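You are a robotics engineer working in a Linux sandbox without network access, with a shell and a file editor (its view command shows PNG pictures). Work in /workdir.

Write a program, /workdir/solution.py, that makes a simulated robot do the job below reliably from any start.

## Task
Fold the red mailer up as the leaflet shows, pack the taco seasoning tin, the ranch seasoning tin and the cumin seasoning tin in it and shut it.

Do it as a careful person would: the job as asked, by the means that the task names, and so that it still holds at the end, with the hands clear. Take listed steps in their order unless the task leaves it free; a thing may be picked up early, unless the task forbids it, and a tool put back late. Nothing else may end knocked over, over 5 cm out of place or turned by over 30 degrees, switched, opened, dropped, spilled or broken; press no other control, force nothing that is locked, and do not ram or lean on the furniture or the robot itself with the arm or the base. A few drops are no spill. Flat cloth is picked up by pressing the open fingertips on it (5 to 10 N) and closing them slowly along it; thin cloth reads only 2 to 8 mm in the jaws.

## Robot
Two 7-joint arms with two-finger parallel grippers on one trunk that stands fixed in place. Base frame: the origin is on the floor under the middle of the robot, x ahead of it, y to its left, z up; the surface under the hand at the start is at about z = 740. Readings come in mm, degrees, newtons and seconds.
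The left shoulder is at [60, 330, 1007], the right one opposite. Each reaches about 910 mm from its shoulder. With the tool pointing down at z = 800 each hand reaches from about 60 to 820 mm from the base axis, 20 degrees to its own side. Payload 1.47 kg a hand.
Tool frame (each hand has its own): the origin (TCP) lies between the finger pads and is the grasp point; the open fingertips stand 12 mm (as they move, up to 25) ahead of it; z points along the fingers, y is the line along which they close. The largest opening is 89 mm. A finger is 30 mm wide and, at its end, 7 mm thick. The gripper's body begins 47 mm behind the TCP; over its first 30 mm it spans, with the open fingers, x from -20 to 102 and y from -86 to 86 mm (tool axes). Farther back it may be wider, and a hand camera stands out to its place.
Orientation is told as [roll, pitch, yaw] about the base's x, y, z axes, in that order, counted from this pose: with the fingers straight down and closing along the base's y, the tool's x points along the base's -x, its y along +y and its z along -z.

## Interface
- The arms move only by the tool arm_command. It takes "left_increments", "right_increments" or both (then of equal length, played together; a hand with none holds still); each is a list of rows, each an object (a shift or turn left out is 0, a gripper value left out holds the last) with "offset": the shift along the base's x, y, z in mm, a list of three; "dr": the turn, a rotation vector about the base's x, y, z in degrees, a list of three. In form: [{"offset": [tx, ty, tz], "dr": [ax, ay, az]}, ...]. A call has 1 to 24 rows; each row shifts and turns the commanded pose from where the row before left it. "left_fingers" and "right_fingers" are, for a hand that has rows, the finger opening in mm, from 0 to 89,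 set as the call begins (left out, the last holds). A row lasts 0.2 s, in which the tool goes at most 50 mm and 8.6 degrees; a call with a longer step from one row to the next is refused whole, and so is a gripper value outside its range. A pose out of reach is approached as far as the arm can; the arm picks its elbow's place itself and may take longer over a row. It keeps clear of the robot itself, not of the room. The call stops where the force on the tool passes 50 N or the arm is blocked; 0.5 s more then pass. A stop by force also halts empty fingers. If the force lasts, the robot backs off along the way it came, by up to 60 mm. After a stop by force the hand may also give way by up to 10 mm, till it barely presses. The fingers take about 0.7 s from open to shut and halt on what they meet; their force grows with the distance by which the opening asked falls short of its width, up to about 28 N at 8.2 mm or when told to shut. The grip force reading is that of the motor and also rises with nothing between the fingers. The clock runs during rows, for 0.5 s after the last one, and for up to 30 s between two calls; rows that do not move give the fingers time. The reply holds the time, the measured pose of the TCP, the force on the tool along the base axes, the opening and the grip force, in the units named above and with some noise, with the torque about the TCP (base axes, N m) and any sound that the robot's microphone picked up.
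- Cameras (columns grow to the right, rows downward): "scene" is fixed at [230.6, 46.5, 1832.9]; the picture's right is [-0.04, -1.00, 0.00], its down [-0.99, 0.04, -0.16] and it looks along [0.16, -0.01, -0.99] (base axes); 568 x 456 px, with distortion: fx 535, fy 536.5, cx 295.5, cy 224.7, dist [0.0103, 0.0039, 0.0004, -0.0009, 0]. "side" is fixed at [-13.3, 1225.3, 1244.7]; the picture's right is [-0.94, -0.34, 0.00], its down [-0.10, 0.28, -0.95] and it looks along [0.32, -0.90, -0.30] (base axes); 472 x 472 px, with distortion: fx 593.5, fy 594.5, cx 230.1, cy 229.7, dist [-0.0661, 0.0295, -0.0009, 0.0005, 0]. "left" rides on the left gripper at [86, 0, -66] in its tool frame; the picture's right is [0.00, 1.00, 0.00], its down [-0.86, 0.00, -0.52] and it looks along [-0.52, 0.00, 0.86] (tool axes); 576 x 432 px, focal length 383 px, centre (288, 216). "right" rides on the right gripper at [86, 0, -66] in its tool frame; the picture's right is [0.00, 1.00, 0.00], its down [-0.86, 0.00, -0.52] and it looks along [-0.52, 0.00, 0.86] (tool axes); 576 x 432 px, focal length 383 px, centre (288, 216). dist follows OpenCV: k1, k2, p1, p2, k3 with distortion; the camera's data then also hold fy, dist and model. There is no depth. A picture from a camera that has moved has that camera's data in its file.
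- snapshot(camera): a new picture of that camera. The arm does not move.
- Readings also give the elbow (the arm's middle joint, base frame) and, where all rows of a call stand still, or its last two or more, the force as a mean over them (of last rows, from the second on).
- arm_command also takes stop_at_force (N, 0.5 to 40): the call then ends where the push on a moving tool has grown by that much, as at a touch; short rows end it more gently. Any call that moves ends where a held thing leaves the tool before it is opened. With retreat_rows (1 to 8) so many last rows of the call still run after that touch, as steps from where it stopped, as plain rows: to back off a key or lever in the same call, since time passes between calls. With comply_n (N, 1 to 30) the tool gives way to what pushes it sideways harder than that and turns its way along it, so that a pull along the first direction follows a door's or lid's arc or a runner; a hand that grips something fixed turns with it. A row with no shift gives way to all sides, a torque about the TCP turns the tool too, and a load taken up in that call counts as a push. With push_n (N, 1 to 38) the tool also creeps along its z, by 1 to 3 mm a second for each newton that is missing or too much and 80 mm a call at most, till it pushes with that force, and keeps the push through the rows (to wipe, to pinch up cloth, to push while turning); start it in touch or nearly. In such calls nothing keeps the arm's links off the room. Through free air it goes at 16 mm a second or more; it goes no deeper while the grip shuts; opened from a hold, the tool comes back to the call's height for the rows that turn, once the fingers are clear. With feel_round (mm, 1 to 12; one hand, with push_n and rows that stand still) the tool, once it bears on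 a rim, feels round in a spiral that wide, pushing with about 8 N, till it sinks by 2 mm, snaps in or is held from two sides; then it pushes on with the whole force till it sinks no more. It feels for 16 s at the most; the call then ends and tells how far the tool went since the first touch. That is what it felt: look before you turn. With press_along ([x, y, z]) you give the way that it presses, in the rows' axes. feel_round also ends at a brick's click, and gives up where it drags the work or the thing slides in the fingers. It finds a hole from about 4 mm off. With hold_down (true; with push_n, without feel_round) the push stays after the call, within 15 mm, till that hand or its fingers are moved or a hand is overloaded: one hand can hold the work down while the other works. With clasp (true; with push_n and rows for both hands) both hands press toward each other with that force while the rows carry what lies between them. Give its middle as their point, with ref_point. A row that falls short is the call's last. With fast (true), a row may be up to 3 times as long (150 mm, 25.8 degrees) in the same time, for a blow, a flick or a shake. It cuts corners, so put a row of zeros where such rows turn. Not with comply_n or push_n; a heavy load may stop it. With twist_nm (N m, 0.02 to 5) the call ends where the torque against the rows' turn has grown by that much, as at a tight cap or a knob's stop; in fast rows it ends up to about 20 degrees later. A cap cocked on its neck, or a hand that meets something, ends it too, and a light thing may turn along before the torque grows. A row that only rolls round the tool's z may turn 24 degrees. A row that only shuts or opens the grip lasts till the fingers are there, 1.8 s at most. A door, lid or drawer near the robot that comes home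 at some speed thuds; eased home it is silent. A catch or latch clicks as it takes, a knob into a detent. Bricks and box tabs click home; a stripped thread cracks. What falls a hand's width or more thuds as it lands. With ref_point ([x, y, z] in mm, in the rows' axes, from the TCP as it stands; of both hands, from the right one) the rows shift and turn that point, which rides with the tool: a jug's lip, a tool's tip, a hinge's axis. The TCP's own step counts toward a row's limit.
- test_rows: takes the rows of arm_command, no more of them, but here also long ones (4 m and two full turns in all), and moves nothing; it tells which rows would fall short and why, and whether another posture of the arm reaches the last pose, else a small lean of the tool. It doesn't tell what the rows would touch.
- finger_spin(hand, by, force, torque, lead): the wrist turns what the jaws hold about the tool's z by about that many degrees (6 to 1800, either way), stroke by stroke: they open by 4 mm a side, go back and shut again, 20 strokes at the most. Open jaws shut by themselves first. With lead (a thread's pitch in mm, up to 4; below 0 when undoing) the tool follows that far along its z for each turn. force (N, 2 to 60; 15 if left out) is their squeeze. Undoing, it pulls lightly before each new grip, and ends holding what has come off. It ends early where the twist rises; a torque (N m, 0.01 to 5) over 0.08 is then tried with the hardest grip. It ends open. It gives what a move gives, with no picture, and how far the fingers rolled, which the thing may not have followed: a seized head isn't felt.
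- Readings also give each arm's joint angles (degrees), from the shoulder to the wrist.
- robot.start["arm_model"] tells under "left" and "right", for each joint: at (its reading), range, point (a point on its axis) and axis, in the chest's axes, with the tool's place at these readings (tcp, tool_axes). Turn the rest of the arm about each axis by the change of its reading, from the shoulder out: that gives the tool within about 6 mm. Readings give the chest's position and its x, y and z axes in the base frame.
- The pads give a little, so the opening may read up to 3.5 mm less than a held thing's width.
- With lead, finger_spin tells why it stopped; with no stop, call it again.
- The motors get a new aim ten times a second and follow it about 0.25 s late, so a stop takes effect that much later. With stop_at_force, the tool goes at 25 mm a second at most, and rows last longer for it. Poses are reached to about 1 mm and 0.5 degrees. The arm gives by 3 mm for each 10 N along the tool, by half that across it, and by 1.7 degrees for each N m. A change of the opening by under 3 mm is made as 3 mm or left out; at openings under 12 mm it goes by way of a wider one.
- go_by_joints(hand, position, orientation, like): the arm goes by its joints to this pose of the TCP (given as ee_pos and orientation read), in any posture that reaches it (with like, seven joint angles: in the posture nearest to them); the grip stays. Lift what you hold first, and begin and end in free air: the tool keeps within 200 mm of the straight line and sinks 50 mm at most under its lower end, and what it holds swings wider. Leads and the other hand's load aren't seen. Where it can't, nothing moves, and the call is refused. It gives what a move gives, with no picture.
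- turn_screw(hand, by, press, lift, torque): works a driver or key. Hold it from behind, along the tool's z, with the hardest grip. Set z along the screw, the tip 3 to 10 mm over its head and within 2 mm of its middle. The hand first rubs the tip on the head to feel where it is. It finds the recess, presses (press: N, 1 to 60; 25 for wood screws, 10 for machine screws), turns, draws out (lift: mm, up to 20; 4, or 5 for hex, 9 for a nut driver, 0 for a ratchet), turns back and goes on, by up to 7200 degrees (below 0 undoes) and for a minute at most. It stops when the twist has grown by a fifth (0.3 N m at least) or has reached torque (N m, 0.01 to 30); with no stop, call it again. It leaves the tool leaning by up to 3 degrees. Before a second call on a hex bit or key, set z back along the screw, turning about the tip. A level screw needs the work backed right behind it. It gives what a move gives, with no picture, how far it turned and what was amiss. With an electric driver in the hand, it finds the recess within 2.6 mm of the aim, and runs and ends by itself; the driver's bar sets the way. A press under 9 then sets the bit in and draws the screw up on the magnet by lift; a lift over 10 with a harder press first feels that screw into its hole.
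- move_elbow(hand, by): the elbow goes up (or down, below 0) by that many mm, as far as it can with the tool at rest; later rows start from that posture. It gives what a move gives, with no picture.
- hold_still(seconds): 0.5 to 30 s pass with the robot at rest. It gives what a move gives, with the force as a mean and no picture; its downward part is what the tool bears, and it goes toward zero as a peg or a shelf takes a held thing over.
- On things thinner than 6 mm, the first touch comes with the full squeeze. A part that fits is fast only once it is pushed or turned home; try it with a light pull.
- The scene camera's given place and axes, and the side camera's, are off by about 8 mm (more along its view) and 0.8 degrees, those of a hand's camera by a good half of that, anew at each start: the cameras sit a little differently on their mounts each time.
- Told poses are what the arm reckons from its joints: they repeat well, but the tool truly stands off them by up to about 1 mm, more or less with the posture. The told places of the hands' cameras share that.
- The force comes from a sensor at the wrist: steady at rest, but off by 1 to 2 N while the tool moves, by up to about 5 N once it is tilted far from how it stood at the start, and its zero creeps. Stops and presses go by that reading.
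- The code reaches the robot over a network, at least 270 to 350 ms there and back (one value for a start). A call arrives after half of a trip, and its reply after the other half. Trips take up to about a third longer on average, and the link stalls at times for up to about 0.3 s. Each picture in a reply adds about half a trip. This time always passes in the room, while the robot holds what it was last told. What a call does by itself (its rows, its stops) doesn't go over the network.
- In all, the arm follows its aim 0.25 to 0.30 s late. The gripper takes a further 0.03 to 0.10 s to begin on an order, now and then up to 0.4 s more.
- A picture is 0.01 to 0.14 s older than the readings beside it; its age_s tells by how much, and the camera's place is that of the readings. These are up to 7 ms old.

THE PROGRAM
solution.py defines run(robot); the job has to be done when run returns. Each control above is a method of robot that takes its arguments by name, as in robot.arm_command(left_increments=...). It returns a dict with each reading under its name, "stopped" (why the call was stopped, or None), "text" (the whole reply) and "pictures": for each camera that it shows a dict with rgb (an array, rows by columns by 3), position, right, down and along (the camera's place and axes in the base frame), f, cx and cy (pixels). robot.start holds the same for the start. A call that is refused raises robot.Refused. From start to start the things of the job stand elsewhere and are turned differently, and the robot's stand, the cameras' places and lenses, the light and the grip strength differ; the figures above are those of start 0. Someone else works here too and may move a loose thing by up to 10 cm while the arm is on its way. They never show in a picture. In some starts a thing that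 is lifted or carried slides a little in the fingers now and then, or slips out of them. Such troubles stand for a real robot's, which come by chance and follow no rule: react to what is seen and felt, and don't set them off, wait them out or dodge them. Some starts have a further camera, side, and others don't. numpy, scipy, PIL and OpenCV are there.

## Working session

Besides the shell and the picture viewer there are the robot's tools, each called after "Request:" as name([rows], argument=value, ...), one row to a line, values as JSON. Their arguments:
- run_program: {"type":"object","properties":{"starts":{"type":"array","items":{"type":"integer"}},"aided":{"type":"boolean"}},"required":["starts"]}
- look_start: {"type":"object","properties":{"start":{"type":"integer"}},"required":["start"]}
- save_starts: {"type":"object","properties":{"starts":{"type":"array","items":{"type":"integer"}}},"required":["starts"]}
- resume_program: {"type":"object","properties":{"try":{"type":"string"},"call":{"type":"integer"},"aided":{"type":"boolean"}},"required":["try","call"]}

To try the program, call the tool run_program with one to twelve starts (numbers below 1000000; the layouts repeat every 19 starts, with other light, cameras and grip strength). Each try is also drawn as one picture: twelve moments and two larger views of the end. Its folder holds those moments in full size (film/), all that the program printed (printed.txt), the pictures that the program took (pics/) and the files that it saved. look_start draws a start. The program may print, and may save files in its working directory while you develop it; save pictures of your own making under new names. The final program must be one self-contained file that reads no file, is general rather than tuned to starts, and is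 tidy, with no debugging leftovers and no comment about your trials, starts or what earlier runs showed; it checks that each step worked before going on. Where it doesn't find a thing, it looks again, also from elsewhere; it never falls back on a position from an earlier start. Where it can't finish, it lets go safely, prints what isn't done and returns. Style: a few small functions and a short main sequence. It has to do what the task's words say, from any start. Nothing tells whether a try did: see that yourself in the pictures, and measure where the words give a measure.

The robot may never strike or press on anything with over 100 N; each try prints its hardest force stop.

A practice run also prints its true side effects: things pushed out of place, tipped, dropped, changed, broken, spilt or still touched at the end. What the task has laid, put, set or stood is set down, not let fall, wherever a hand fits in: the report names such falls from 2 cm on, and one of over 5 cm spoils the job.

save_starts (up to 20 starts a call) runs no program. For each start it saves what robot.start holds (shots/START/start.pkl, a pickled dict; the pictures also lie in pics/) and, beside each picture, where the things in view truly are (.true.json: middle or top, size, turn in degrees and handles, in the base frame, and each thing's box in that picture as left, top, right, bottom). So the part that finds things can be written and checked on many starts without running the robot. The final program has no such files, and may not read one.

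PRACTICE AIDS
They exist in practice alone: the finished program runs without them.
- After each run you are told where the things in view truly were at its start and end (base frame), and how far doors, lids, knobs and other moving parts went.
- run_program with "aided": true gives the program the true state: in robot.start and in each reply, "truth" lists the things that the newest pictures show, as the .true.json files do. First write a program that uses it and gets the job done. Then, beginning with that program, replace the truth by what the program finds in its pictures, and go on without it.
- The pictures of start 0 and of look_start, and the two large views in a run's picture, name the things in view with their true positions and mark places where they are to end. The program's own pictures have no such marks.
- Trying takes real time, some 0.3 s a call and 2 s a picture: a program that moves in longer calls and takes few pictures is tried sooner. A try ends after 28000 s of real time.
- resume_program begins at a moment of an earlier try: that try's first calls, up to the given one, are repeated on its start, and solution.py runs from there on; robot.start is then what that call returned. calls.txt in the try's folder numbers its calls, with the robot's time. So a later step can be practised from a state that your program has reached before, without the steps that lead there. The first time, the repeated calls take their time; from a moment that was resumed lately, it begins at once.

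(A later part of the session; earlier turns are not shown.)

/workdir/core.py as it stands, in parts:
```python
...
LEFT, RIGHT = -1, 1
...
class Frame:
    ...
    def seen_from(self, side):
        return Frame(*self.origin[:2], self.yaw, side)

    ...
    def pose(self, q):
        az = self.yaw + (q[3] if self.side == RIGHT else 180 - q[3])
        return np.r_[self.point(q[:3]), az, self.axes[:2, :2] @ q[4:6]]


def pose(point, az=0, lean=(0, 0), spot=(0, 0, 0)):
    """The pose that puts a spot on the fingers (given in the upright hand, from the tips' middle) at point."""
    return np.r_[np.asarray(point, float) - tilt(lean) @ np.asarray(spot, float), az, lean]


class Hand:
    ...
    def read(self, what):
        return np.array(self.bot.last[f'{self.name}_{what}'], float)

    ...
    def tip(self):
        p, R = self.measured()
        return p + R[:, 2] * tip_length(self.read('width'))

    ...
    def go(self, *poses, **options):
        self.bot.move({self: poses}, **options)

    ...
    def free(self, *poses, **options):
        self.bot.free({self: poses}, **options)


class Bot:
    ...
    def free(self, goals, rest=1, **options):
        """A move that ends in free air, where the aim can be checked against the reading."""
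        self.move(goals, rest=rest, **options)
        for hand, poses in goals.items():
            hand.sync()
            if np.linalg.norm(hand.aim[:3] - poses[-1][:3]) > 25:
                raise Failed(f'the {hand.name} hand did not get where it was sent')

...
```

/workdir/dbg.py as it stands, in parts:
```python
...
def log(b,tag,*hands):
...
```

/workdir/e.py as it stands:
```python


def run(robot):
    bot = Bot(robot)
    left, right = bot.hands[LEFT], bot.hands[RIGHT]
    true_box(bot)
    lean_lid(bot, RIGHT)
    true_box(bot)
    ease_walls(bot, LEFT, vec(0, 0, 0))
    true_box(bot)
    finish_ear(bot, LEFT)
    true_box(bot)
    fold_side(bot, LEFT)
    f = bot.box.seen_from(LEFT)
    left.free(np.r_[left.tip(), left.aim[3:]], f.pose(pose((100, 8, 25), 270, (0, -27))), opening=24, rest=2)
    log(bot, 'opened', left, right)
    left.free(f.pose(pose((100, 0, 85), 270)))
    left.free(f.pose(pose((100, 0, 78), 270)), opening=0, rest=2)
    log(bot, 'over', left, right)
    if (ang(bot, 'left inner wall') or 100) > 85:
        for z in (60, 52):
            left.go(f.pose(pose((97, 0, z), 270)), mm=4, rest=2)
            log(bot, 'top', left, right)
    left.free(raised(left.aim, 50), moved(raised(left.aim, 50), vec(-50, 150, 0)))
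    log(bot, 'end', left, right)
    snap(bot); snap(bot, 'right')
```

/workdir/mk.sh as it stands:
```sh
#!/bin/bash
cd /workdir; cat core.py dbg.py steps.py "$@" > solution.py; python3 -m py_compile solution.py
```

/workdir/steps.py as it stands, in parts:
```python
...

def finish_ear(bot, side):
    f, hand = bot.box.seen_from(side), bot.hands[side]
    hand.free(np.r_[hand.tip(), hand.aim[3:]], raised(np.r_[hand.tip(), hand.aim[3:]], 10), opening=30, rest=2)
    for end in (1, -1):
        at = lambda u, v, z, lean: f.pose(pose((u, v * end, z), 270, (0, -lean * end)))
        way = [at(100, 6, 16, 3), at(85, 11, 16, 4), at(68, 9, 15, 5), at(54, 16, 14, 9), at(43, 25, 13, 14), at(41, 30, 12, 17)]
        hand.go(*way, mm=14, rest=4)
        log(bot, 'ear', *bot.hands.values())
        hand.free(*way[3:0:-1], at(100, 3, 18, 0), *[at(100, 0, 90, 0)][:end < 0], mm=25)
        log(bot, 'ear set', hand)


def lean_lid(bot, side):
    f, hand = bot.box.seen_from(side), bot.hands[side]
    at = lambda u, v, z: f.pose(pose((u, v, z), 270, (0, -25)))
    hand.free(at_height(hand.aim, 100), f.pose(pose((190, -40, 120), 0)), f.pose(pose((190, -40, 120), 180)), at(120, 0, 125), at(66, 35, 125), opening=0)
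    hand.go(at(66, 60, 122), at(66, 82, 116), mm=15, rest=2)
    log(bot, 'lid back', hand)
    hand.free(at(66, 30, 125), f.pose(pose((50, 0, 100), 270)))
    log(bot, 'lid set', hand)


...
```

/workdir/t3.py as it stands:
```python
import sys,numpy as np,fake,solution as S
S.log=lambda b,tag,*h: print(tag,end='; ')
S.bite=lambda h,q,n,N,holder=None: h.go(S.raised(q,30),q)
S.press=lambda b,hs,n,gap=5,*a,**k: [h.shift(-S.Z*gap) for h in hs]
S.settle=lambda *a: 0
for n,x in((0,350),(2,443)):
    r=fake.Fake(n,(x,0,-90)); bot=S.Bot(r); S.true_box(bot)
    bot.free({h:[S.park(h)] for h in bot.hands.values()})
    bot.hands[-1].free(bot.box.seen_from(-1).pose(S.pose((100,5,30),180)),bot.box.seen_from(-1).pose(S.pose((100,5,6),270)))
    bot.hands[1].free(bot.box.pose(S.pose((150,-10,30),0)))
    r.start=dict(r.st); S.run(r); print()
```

```bash
cd /workdir; cut -c1-200 $(ls -d runs/*|tail -1)/printed.txt | sed -n '12,40p'
```

```text
20 239s settle L(-101.2,3.9,5.8)F(-0.1,1.5,3.3) R(99.5,0.8,3.0)F(2.3,-1.9,21.5) B=90 Lbe=88 Lfe=88 Rbe=91 Rfe=91
22 244s ear L(-41.2,30.2,12.7)F(-0.8,-0.6,0.2) R(99.4,1.9,3.0)F(2.5,-2.2,21.5) B=90 F=90 Lbe=160 Lfe=86 Lid=-12 Rbe=91 Rfe=91
23 246s ear set L(-100.6,3.4,18.6)F(0.3,-0.0,0.2) B=90 Lbe=86 Lfe=64 Rbe=91 Rfe=91
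24 250s ear L(-40.3,-30.2,12.5)F(0.1,0.4,0.1) R(99.2,2.0,3.0)F(2.3,-1.8,21.3) B=90 F=90 Lbe=86 Lfe=68 Lid=-12 Rbe=91 Rfe=91
25 252s ear set L(-99.9,-0.3,90.6)F(0.0,0.2,-0.2) B=90 F=90 Lbe=67 Lfe=68 Lid=-12 Rbe=91 Rfe=91
29 261s push L(-248.8,-7.6,-0.2)F(-5.3,-0.9,3.1) R(99.1,2.1,3.0)F(2.4,-1.9,21.5) B=90 F=90 Lbe=67 Lfe=68 Rbe=91 Rfe=91
30 262s push L(-248.7,-7.7,-0.2)F(-10.3,0.0,3.8) R(99.1,2.1,3.0)F(2.1,-1.6,21.1) B=90 F=90 Lbe=67 Lfe=68 Rbe=91 Rfe=91
shift [ 1.08890373e+00 -2.41785198e-16  0.00000000e+00] [-6.33641833 -0.08467846 -0.70834428]
31 266s peeled L(-231.2,-7.0,42.8)F(-9.1,-1.1,6.2) R(99.7,2.1,3.0)F(2.9,-1.3,20.8) B=90 F=90 Lbe=67 Lfe=68 Li=31 Lt=14 Rbe=91 Rfe=91 Lsum~45@3
32 267s rising L(-220.2,-6.9,51.7)F(-6.0,-1.0,6.3) R(99.7,2.2,3.0)F(3.0,-1.5,21.4) B=90 F=90 Lbe=67 Lfe=68 Li=47 Lt=11 Rbe=91 Rfe=91 Lsum~59@3
33 269s round L(-260.3,-7.6,6.8)F(-0.0,-0.2,0.1) R(99.7,2.2,3.0)F(2.9,-1.8,21.7) B=90 F=90 Lfe=68 Li=20 Lid=-12 Rbe=91 Rfe=91 Lsum~20@1
34 272s lifted L(-214.5,-8.0,45.0)F(-0.9,-0.2,-1.1) R(99.7,2.2,3.0)F(2.8,-1.6,21.0) B=90 F=90 Lbe=67 Lfe=68 Li=35 Lo=7 Lt=8 Rbe=91 Rfe=91 Ro=2 Lsum~52@16 box[0 0 2]/0/t1 rq[57, 18, -25, 134, 16, 30, -
35 274s rising L(-128.3,-7.6,99.7)F(-0.0,-0.1,0.0) R(99.6,2.2,3.0)F(2.3,-1.9,21.6) B=90 F=90 Lbe=67 Lfe=68 Lt=2 Rbe=91 Rfe=91
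36 277s round L(-216.5,-7.7,13.1)F(-0.0,-0.2,0.7) R(99.6,2.3,3.0)F(2.6,-1.8,21.3) B=90 F=90 Lbe=67 Lfe=68 Li=4 Lt=-2 Rbe=91 Rfe=91
37 281s up L(-115.6,-7.6,70.7)F(-0.0,-0.5,-0.3) R(99.5,2.3,3.0)F(2.2,-1.2,20.6) B=90 Lbe=67 Lfe=68 Li=14 Lt=2 Rbe=91 Rfe=91 Lsum~16@2
38 283s crease -8.6 L(-89.6,-7.8,61.7)F(-0.2,-0.5,0.0) R(99.5,2.3,3.0)F(2.4,-1.5,21.2) B=90 F=90 Lbe=67 Lfe=68 Lt=2 Rbe=91 Rfe=91
39 287s crease -2.6 L(-86.5,-7.1,70.5)F(0.1,0.3,0.0) R(99.4,2.4,3.0)F(2.1,-1.5,20.8) B=90 F=90 Lbe=67 Lfe=68 Lid=-12 Rbe=91 Rfe=91
40 290s roll 75.9 L(-94.1,-7.7,53.6)F(0.2,0.2,0.1) R(99.4,2.4,3.0)F(2.4,-1.7,21.2) B=90 F=90 Lbe=67 Lfe=68 Lt=2 Rbe=91 Rfe=91
41 292s roll 52.1 L(-88.2,-8.1,38.3)F(0.2,0.2,0.1) R(99.4,2.4,3.0)F(2.2,-1.5,20.7) B=90 F=90 Lbe=67 Lfe=83 Lt=2 Rbe=91 Rfe=91
42 294s roll 39.9 L(-92.9,-7.9,24.3)F(0.2,0.2,0.1) R(99.4,2.4,3.0)F(2.1,-1.4,20.8) F=90 Lbe=68 Lfe=83 Li=14 Lt=2 Rbe=91 Rfe=91 B~84 Lsum~17@2
43 295s roll 25.9 L(-95.5,-7.8,23.9)F(0.3,0.1,0.1) R(99.3,2.4,3.0)F(2.0,-1.3,20.8) F=90 Lbe=68 Lfe=85 Li=14 Lt=2 Rbe=91 Rfe=91 B~84 Lsum~17@2
44 297s roll 3.1 L(-99.3,-7.7,24.1)F(-0.7,0.5,0.0) R(99.4,2.4,3.0)F(1.9,-1.3,21.1) F=90 Lbe=68 Lfe=90 Li=14 Lt=2 Rbe=91 Rfe=91 B~84 Lsum~17@2
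45 299s roll 14.7 L(-98.2,8.2,14.5)F(0.1,-0.1,0.4) R(99.3,2.5,3.0)F(0.7,-1.2,20.5) B=90 F=90 Lbe=68 Lfe=86 Li=14 Lt=2 Rbe=91 Rfe=91 Lsum~17@2 lq[53, 13, -25, 143, -80, 8, -72]
46 300s roll 14.7 L(-98.2,7.5,10.2)F(-1.6,-2.1,6.3) R(99.3,2.5,3.0)F(0.7,-0.8,20.2) B=90 F=90 Lbe=68 Lfe=87 Li=14 Lt=2 Rbe=91 Rfe=91 Lsum~16@2 lq[53, 14, -25, 143, -82, 7, -70]
47 301s roll 14.7 L(-97.6,7.1,9.5)F(-1.7,-3.9,21.4) R(99.3,2.5,2.9)F(0.6,-0.5,19.6) B=90 F=90 Lbe=68 Lfe=87 Li=14 Lt=2 Rbe=91 Rfe=91 Lsum~16@2 lq[53, 14, -25, 142, -82, 6, -70]
48 303s roll 3.1 L(-97.0,7.4,9.6)F(-0.7,-3.1,23.5) R(99.3,2.5,2.9)F(0.4,-0.1,19.2) B=90 F=90 Lbe=68 Lfe=93 Li=14 Lt=2 Rbe=91 Rfe=91 Lsum~16@2 lq[53, 14, -25, 142, -80, 7, -72]
49 305s roll 14.7 L(-97.0,7.7,9.5)F(0.9,-2.0,20.1) R(99.2,2.5,3.0)F(0.6,-0.4,19.7) B=90 F=90 Lbe=68 Lfe=92 Li=14 Lt=2 Rbe=91 Rfe=91 Lsum~16@2 lq[53, 14, -25, 142, -82, 6, -70]
50 306s roll 14.7 L(-96.9,7.7,9.3)F(0.2,-2.1,35.8) R(99.2,2.5,2.9)F(0.5,-0.2,19.5) B=90 F=90 Lbe=68 Lfe=92 Li=14 Lt=2 Rbe=91 Rfe=91 Lsum~16@2 lq[53, 14, -26, 142, -82, 6, -70]
   TEXT stopped in row 1 (left hand): the force on the tool passed its limit at 50 N (the readings are from after the stop); the commanded pose is now the measured one
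```

```bash
cd /workdir; python3 - <<'E'
s=open('steps.py').read()
a=s.index('def finish_ear'); b=s.index('def lean_lid')
s=s[:a]+'''def finish_ear(bot, side):
    f, hand = bot.box.seen_from(side), bot.hands[side]
    at = lambda u, v, z, lean: f.pose(pose((u, v, z), 270, (0, -lean)))
    way = [at(100, 6, 16, 3), at(85, 11, 16, 4), at(68, 9, 15, 5), at(54, 16, 14, 9), at(43, 25, 13, 14), at(41, 30, 12, 17)]
    hand.free(np.r_[hand.tip(), hand.aim[3:]], way[0], opening=30, rest=2)
    hand.go(*way[1:], mm=12, rest=8)
    log(bot, 'ear', *bot.hands.values())
    hand.free(*way[4:1:-1], at(72, 9, 85, 4), mm=25)
    log(bot, 'ear set', hand)


'''+s[b:]
open('steps.py','w').write(s)
E
./mk.sh e.py; python3 t3.py | cut -c1-150 | tail -3
```

```text
peeled; rising; round; lifted; rising; round; up; crease -9.3; crease -3.0; roll 76.0; roll 52.0; roll 40.0; roll 26.0; roll 0.0;    TEXT left near li
roll 15.0;    TEXT left near limit row 0 [440. 100. 770.] [ 32.  13.  -3. 142. -85.  12. -69.]
roll 15.0; roll 15.0; roll 15.0; roll 15.0; roll 15.0; roll 0.0; roll 15.0; roll 15.0; roll 15.0; roll 15.0; roll 15.0; roll 15.0; roll 0.0; roll 15.0
```

Request:
resume_program(try="030_start11", call=69, aided=true)

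```text
start 11: the program ran to its end; ended at 319 s after 59 calls; force stops 1, the hardest at 68 N; side effects: kit box is still touched; kit box right front ear is still touched; kit box right back ear is still touched; kit box right side is still touched; picture: runs/045_start11/film.png
truly, at the start (base frame, mm): red mailer middle [448.0, 17.0, 741.0], turned -97.0 degrees; taco seasoning tin middle [744.0, 251.0, 757.0], turned -36.0 degrees; red mailer inside top [452.0, 16.0, 743.0], turned -97.0 degrees; ranch seasoning tin middle [614.0, 229.0, 757.0], turned -119.0 degrees; cumin seasoning tin middle [521.0, -308.0, 757.0], turned 75.0 degrees; red mailer right wall top middle [427.0, -152.0, 741.0], turned to 0.0 degrees (shut 90.0, open 0.0); red mailer right inner wall middle [423.0, -186.0, 741.0], turned to 0.0 degrees (shut 90.0, open 0.0); red mailer right outer wall middle [431.0, -117.0, 741.0], turned to 0.0 degrees (shut 90.0, open 0.0); red mailer right back ear middle [523.0, -121.0, 741.0], turned to 0.0 degrees (shut 90.0, open 0.0); red mailer right front ear middle [341.0, -99.0, 741.0], turned to -0.0 degrees (shut 90.0, open 0.0); red mailer right lid wing middle [618.0, -120.0, 741.0], turned to 0.0 degrees (shut 90.0, open 0.0); red mailer back wall middle [540.0, 6.0, 741.0], turned to -0.0 degrees (shut 90.0, open 0.0); red mailer front wall middle [355.0, 28.0, 741.0], turned to 0.0 degrees (shut 90.0, open 0.0); red mailer lid middle [631.0, -5.0, 741.0], turned to -0.0 degrees (shut 90.0, open 0.0); red mailer left outer wall middle [464.0, 151.0, 741.0], turned to 0.0 degrees (shut 90.0, open 0.0); red mailer left back ear middle [554.0, 132.0, 741.0], turned to 0.0 degrees (shut 90.0, open 0.0)
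truly, at the end (base frame, mm): red mailer middle [444.0, 1.0, 742.0], turned -91.0 degrees; taco seasoning tin middle [744.0, 251.0, 757.0], turned -36.0 degrees; red mailer inside top [448.0, 1.0, 743.0], turned -91.0 degrees; ranch seasoning tin middle [614.0, 229.0, 757.0], turned -119.0 degrees; cumin seasoning tin middle [521.0, -308.0, 757.0], turned 75.0 degrees; red mailer right back ear middle [477.0, -99.0, 772.0], turned to 90.7 degrees (shut 90.0, open 0.0); red mailer right front ear middle [408.0, -98.0, 772.0], turned to 90.7 degrees (shut 90.0, open 0.0); red mailer right outer wall middle [442.0, -134.0, 742.0], turned to 0.0 degrees (shut 90.0, open 0.0); red mailer right wall top middle [442.0, -169.0, 742.0], turned to 0.1 degrees (shut 90.0, open 0.0); red mailer right inner wall middle [441.0, -203.0, 742.0], turned to -0.0 degrees (shut 90.0, open 0.0); red mailer back wall middle [506.0, 0.0, 773.0], turned to 89.0 degrees (shut 90.0, open 0.0); red mailer front wall middle [382.0, 2.0, 773.0], turned to 89.2 degrees (shut 90.0, open 0.0); red mailer right lid wing middle [519.0, -115.0, 864.0], turned to -1.2 degrees (shut 90.0, open 0.0); red mailer lid middle [519.0, 0.0, 863.0], turned to -11.7 degrees (shut 90.0, open 0.0); red mailer left wall top middle [445.0, 101.0, 804.0], turned to 93.2 degrees (shut 90.0, open 0.0); red mailer left front ear middle [410.0, 102.0, 772.0], turned to 89.5 degrees (shut 90.0, open 0.0)
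truly, parts that move: red mailer right wall top turns from 90 (shut) to 0 (open) degrees: 0 at the start, 0 to 0.1 on the way, 0.1 at the end; red mailer right inner wall turns from 90 (shut) to 0 (open) degrees: 0 at the start, 0 to 0 on the way, -0 at the end; red mailer right outer wall turns from 90 (shut) to 0 (open) degrees: 0 at the start, -0.2 to 0.7 on the way, 0 at the end; red mailer right back ear turns from 90 (shut) to 0 (open) degrees: 0 at the start, 0 to 91.9 on the way, 90.7 at the end; red mailer right front ear turns from 90 (shut) to 0 (open) degrees: -0 at the start, -0 to 92.7 on the way, 90.7 at the end; red mailer right lid wing turns from 90 (shut) to 0 (open) degrees: 0 at the start, -1.2 to 0 on the way, -1.2 at the end; red mailer back wall turns from 90 (shut) to 0 (open) degrees: -0 at the start, -0 to 92.2 on the way, 89 at the end; red mailer front wall turns from 90 (shut) to 0 (open) degrees: 0 at the start, 0 to 92.2 on the way, 89.2 at the end
, -32, 144, -74, 6, -77]
45 297s roll 16.8 L(-95.5,8.6,15.9)F(0.9,-1.9,17.5) R(99.9,3.4,2.9)F(0.8,2.3,18.5) B=89 F=90 Lbe=90 Lfe=90 Li=99 Lo=89 Lt=74 Rbe=92 Rfe=92 Lsum~261@66 box[2 5 0]/-2/t0 lq[61, 14, -33, 143, -76, 5, -75]
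46 298s roll 16.8 L(-95.5,8.5,15.5)F(1.7,-0.9,22.5) R(99.9,3.4,2.9)F(0.8,2.5,18.7) B=89 F=90 Lbe=90 Lfe=90 Li=99 Lo=89 Lt=74 Rbe=92 Rfe=92 Lsum~261@66 box[1 5 0]/-2/t0 lq[61, 14, -33, 144, -75, 5, -76]
47 300s roll 15.7 L(-96.2,8.1,15.0)F(3.7,1.9,27.2) R(100.0,3.5,2.9)F(1.3,1.5,19.9) B=89 F=90 Lbe=90 Lfe=90 Li=102 Lo=90 Lt=72 Rbe=92 Rfe=92 Lsum~264@67 box[1 5 0]/-2/t0 lq[60, 14, -32, 144, -74, 6, -77]
   TEXT heard: click, click | heard=click, click
48 302s roll 14.7 L(-97.4,6.8,13.1)F(-0.0,-0.8,21.8) R(99.6,3.4,2.9)F(0.9,2.0,18.6) B=89 F=90 Lbe=90 Lfe=90 Li=91 Lo=90 Lt=88 Rbe=92 Rfe=91 Lsum~270@65 box[1 4 0]/-2/t0 lq[60, 14, -32, 144, -73, 5, -77]
49 303s roll 14.7 L(-97.2,6.3,11.9)F(0.3,2.2,40.7) R(99.6,3.4,2.9)F(0.3,2.5,18.2) B=89 F=90 Lbe=90 Lfe=90 Li=87 Lo=90 Lt=94 Rbe=92 Rfe=91 Lsum~271@64 box[1 4 0]/-2/t0 lq[59, 14, -32, 144, -74, 4, -76]
   TEXT stopped in row 1 (left hand): the force on the tool passed its limit at 68 N (the readings are from after the stop); the commanded pose is now the measured one
50 304s roll 10.5 L(-101.4,2.2,11.7)F(-2.2,-4.2,14.9) R(97.6,3.4,4.6)F(-2.7,0.4,1.6) B=89 F=89 Lbe=90 Lfe=90 Li=86 Lo=90 Lt=94 Rbe=91 Rfe=91 Lsum~269@64 box[-1  2  1]/-1/t0 lq[58, 13, -30, 145, -69, 6, -80]
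51 306s roll 15.0 L(-99.8,5.4,13.2)F(0.3,-1.8,4.8) R(99.3,3.9,3.2)F(-1.4,0.5,1.3) B=89 F=89 Lbe=90 Lfe=90 Li=86 Lo=90 Lt=94 Rbe=91 Rfe=91 Lsum~269@64 box[0 3 0]/-1/t0 lq[60, 14, -33, 144, -76, 4, -74]
52 308s opened L(-97.2,12.9,25.2)F(-0.0,-0.1,0.5) R(99.5,3.9,3.2)F(0.0,0.7,1.2) F=89 Lbe=90 Lfe=90 Li=86 Lo=90 Lt=93 Rbe=91 Rfe=91 B~81 Lsum~269@64 box[0 3 1]/-1/t0 lq[61, 12, -33, 144, -78, 6, -74]
54 311s over L(-101.3,-0.1,78.0)F(0.5,0.2,0.2) R(99.4,3.8,3.3)F(-0.4,0.0,1.3) B=89 Lbe=90 Lfe=90 Li=86 Lo=90 Lt=93 Rbe=91 Rfe=91 Lsum~269@64 box[0 3 1]/-1/t0
55 314s top L(-96.0,0.8,64.9)F(-2.8,-3.3,9.9) R(99.6,3.8,3.3)F(0.2,0.7,1.2) B=89 Lbe=90 Lfe=90 Li=86 Lo=90 Lt=93 Rbe=91 Rfe=91 Lsum~270@64 box[0 3 0]/-1/t0
56 315s top L(-95.8,1.3,64.6)F(-6.3,-10.0,26.8) R(99.8,3.9,3.3)F(0.9,1.9,0.7) B=89 Lbe=90 Lfe=90 Li=86 Lo=90 Lt=94 Rbe=91 Rfe=91 Lsum~270@64 box[0 3 0]/-1/t0
57 318s end L(-246.0,-50.5,102.0)F(0.3,-0.0,-0.1) R(99.4,3.8,3.3)F(-0.1,-0.2,1.6) B=89 F=89 Lfe=90 Li=86 Lo=90 Lt=93 Lid=-12 Rbe=91 Rfe=91 Lsum~269@64 box[0 3 1]/-1/t0
```

```bash
cd /workdir; cut -c1-200 $(ls -d runs/*|tail -1)/printed.txt | sed -n '12,34p'
```

```text
20 239s settle L(-101.2,3.9,5.8)F(-0.1,1.5,3.3) R(99.5,0.8,3.0)F(2.3,-1.9,21.5) B=90 Lbe=88 Lfe=88 Rbe=91 Rfe=91
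22 245s ear L(-41.3,30.4,12.2)F(-0.4,-0.4,0.5) R(99.4,1.9,3.0)F(2.5,-2.1,21.2) B=90 F=90 Lbe=160 Lfe=86 Lid=-12 Rbe=91 Rfe=91
23 247s ear set L(-72.0,8.5,85.2)F(0.1,-0.0,-0.1) B=90 F=90 Lbe=88 Lfe=86 Lid=-12 Rbe=91 Rfe=91
27 256s push L(-248.9,-7.8,-0.2)F(-5.0,-0.8,3.8) R(99.2,2.1,3.0)F(2.2,-2.0,21.2) B=90 F=90 Lbe=88 Lfe=86 Rbe=91 Rfe=91
28 258s push L(-248.8,-7.9,-0.1)F(-8.5,0.0,2.5) R(99.3,2.1,3.0)F(2.4,-1.7,21.3) B=90 F=90 Lbe=88 Lfe=86 Rbe=91 Rfe=91
29 259s push L(-248.7,-7.9,-0.1)F(-10.8,0.1,2.6) R(99.3,2.1,3.0)F(2.7,-1.8,21.3) B=90 F=90 Lbe=88 Lfe=86 Rbe=91 Rfe=91
shift [ 1.10363398e+00 -2.45055972e-16  0.00000000e+00] [-6.86046366  0.72812093  0.54202519]
30 262s peeled L(-229.0,-8.3,44.1)F(-8.5,-0.5,6.1) R(99.8,2.0,2.8)F(3.1,-1.0,20.8) B=90 F=90 Lbe=88 Lfe=86 Li=36 Lt=12 Rbe=91 Rfe=91 Lsum~47@3
31 264s rising L(-218.9,-8.0,51.9)F(-6.2,-1.8,7.2) R(99.8,2.0,2.8)F(3.6,-1.7,21.5) B=90 F=90 Lbe=88 Lfe=86 Li=49 Lt=10 Rbe=91 Rfe=91 Lsum~59@3
32 266s round L(-259.3,-8.2,6.7)F(-0.0,-0.3,0.2) R(99.8,2.0,2.8)F(3.7,-1.7,21.7) B=90 F=90 Lfe=86 Li=21 Lid=-12 Rbe=91 Rfe=91 Lsum~21@1
33 268s lifted L(-214.2,-8.1,44.3)F(-1.0,-0.5,-0.6) R(99.7,2.1,2.8)F(3.7,-1.6,21.6) B=90 F=90 Lbe=88 Lfe=86 Li=32 Lo=11 Lt=6 Rbe=91 Rfe=91 Lsum~50@18 box[1 0 1]/0/t1 rq[57, 18, -25, 134, 16, 30, -160]
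34 271s rising L(-128.4,-7.6,100.4)F(-1.1,0.4,1.2) R(99.7,2.1,2.8)F(3.5,-2.3,22.0) B=90 Lbe=88 Lfe=87 Li=51 Lo=58 Lt=13 Rbe=91 Rfe=91 Lsum~122@61
35 274s round L(-216.7,-7.7,13.0)F(-0.2,-0.6,0.0) R(99.7,2.1,2.8)F(3.4,-1.8,21.5) B=90 F=90 Lbe=88 Lfe=86 Li=24 Lo=26 Lt=1 Rbe=91 Rfe=91 Lsum~52@32
36 277s up L(-116.0,-8.4,69.9)F(-1.1,-0.3,-0.4) R(104.5,2.9,2.9)F(9.4,-0.3,23.1) B=90 Lbe=89 Lfe=89 Li=16 Lo=86 Rbe=92 Rfe=92 Lsum~102@72 box[6 1 1]/0/t0
37 280s crease 0.7 L(-95.7,-6.7,66.2)F(-13.8,-4.3,11.8) R(104.4,2.9,2.9)F(9.0,-0.3,22.8) B=90 Lbe=101 Lfe=100 Li=21 Lo=91 Lt=57 Rbe=92 Rfe=92 Lsum~168@68 box[6 1 0]/0/t0
38 284s crease 0.1 L(-85.6,-8.5,71.6)F(0.2,0.6,3.5) R(104.0,2.9,2.9)F(8.3,-0.6,23.0) B=90 Lbe=89 Lfe=89 Li=35 Lo=86 Lt=51 Rbe=92 Rfe=92 Lsum~173@69 box[5 1 0]/0/t0
39 286s roll 76.6 L(-89.1,-7.6,55.0)F(0.4,1.2,2.0) R(103.7,2.7,2.9)F(7.9,-0.4,22.7) B=90 Lbe=90 Lfe=90 Li=45 Lo=89 Lt=64 Rbe=92 Rfe=92 Lsum~198@68 box[5 1 0]/0/t0
40 288s roll 51.4 L(-83.7,-7.9,37.9)F(0.3,-0.1,1.6) R(103.6,2.7,2.9)F(7.8,-0.3,22.6) F=90 Lbe=89 Lfe=89 Li=43 Lo=88 Lt=87 Rbe=92 Rfe=92 B~83 Lsum~218@65 box[5 1 0]/0/t0
41 290s roll 39.9 L(-87.6,-7.6,24.5)F(1.4,0.5,2.3) R(103.1,3.0,3.0)F(6.8,-0.3,22.4) F=90 Lbe=90 Lfe=90 Li=51 Lo=89 Lt=98 Rbe=92 Rfe=92 B~83 Lsum~238@64 box[5 1 0]/0/t0
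42 292s roll 26.2 L(-89.7,-8.7,23.4)F(3.0,0.3,-0.3) R(102.0,3.0,3.0)F(5.1,-0.1,21.6) F=90 Lbe=90 Lfe=90 Li=61 Lo=89 Lt=98 Rbe=92 Rfe=92 B~84 Lsum~249@64 box[4 1 1]/0/t0
43 293s roll 19.2 L(-93.1,-8.2,24.1)F(2.3,-1.3,2.0) R(100.8,3.0,3.1)F(2.4,0.7,20.3) F=90 Lbe=90 Lfe=90 Li=82 Lo=89 Lt=85 Rbe=92 Rfe=92 B~83 Lsum~256@65 box[2 1 0]/0/t0
44 295s roll 16.8 L(-95.5,8.1,18.7)F(1.9,-1.7,11.6) R(99.9,3.4,2.9)F(0.7,2.3,18.7) B=89 F=90 Lbe=90 Lfe=90 Li=98 Lo=89 Lt=74 Rbe=92 Rfe=92 Lsum~261@66 box[2 5 0]/-2/t0 lq[61, 13, -32, 144, -74, 6, -77
45 297s roll 16.8 L(-95.5,8.6,15.9)F(0.9,-1.9,17.5) R(99.9,3.4,2.9)F(0.8,2.3,18.5) B=89 F=90 Lbe=90 Lfe=90 Li=99 Lo=89 Lt=74 Rbe=92 Rfe=92 Lsum~261@66 box[2 5 0]/-2/t0 lq[61, 14, -33, 143, -76, 5, -75
```

```bash
cd /workdir; cat fake.py; cat t3.py
```

```text
"""kinematic dry run: checks row limits, reach and joint limits"""
import pickle,sys,json,numpy as np
from scipy.spatial.transform import Rotation as Rot
import lib
class Refused(Exception): pass
class Fake:
    Refused=Refused
    def __init__(s,n,box=None):
        s.start=pickle.load(open(f'shots/{n}/start.pkl','rb')); s.st=dict(s.start); s.t=0; s.n=0
        s.st['truth']=json.load(open(f'shots/{n}/pics/000_scene.true.json'))['things']
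        for t in s.st['truth']:
            if 'now' in t: t['now']=0.
        s.st['truth']+=[{'name':'red mailer back wall',"now":60},{'name':'red mailer front wall',"now":60}]
        if box: s.st['truth'][0].update(centre=[*box[:2],741],yaw=box[2])
        s.start=dict(s.st); s.q={h:np.array(s.st[h+'_joint angles']) for h in('left','right')}; s.mind=1e9
    def arm_command(s,**k):
        s.n+=1; txt=[]; n=max(len(k.get(h+'_increments',[])) for h in s.q); assert 1<=n<=24
        dmin=1e9
        for i in range(n):
            for h in s.q:
                if h+'_increments' not in k: continue
                r=k[h+'_increments'][i]
                assert np.linalg.norm(r['offset'])<=50 and np.linalg.norm(r['dr'])<=8.6,(s.n,r)
                p=np.array(s.st[h+'_ee_pos'])+r['offset']; R=Rot.from_rotvec(r['dr'],degrees=True).as_matrix()@lib.ori2R(s.st[h+'_orientation'])
                s.st[h+'_ee_pos']=p; s.st[h+'_orientation']=lib.R2ori(R)
                s.q[h],e=lib.ik(h,p,R,s.q[h],12)
                q=s.q[h]
                if (abs(q[6])>168 or abs(q[5])<12 or q[3]>177) and not txt: txt.append(f'{h} near limit row {i} {p.round()} {q.round()}')
                if e>3 and not txt: txt.append(f'{h} short {e:.0f} row {i} {p.round()} {s.q[h].round()}')
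            P={h:lib.fk(h,s.q[h])[2] for h in s.q}
            seg=lambda P:np.vstack([np.linspace(P[3],P[4],8),np.linspace(P[4],P[6],4)])
            dmin=min(dmin,np.linalg.norm(seg(P['left'])[:,None]-seg(P['right'])[None],axis=2).min())
        if dmin<128: txt.append(f'arms {dmin:.0f} '+' '.join(str(P[h][[3,4,6]].round().astype(int).tolist()) for h in P))
        for h in s.q:
            if h+'_fingers' in k: s.st[h+'_width']=k[h+'_fingers']
            s.st[h+'_joint angles']=list(s.q[h])
        s.t+=n*.2+.9; s.st.update(t=s.t,text='\n'.join(txt),stopped=None); return dict(s.st)
    def snapshot(s,camera): s.t+=.5; return dict(s.st,pictures={camera:s.start['pictures'].get(camera)})
    def hold_still(s,seconds): s.t+=seconds; return dict(s.st)
if __name__=='__main__':
    import solution
    solution.log=lambda b,tag,*h: print(tag,'%.0f'%b.last['t'],end='; ')
    solution.press=lambda b,hs,n,gap=5,*a,**k: [h.shift(-solution.Z*gap) for h in hs]
    solution.run(Fake(int(sys.argv[1]),eval(sys.argv[2]) if len(sys.argv)>2 else None))
import sys,numpy as np,fake,solution as S
S.log=lambda b,tag,*h: print(tag,end='; ')
S.bite=lambda h,q,n,N,holder=None: h.go(S.raised(q,30),q)
S.press=lambda b,hs,n,gap=5,*a,**k: [h.shift(-S.Z*gap) for h in hs]
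S.settle=lambda *a: 0
for n,x in((0,350),(2,443)):
    r=fake.Fake(n,(x,0,-90)); bot=S.Bot(r); S.true_box(bot)
    bot.free({h:[S.park(h)] for h in bot.hands.values()})
    bot.hands[-1].free(bot.box.seen_from(-1).pose(S.pose((100,5,30),180)),bot.box.seen_from(-1).pose(S.pose((100,5,6),270)))
    bot.hands[1].free(bot.box.pose(S.pose((150,-10,30),0)))
    r.start=dict(r.st); S.run(r); print()
```

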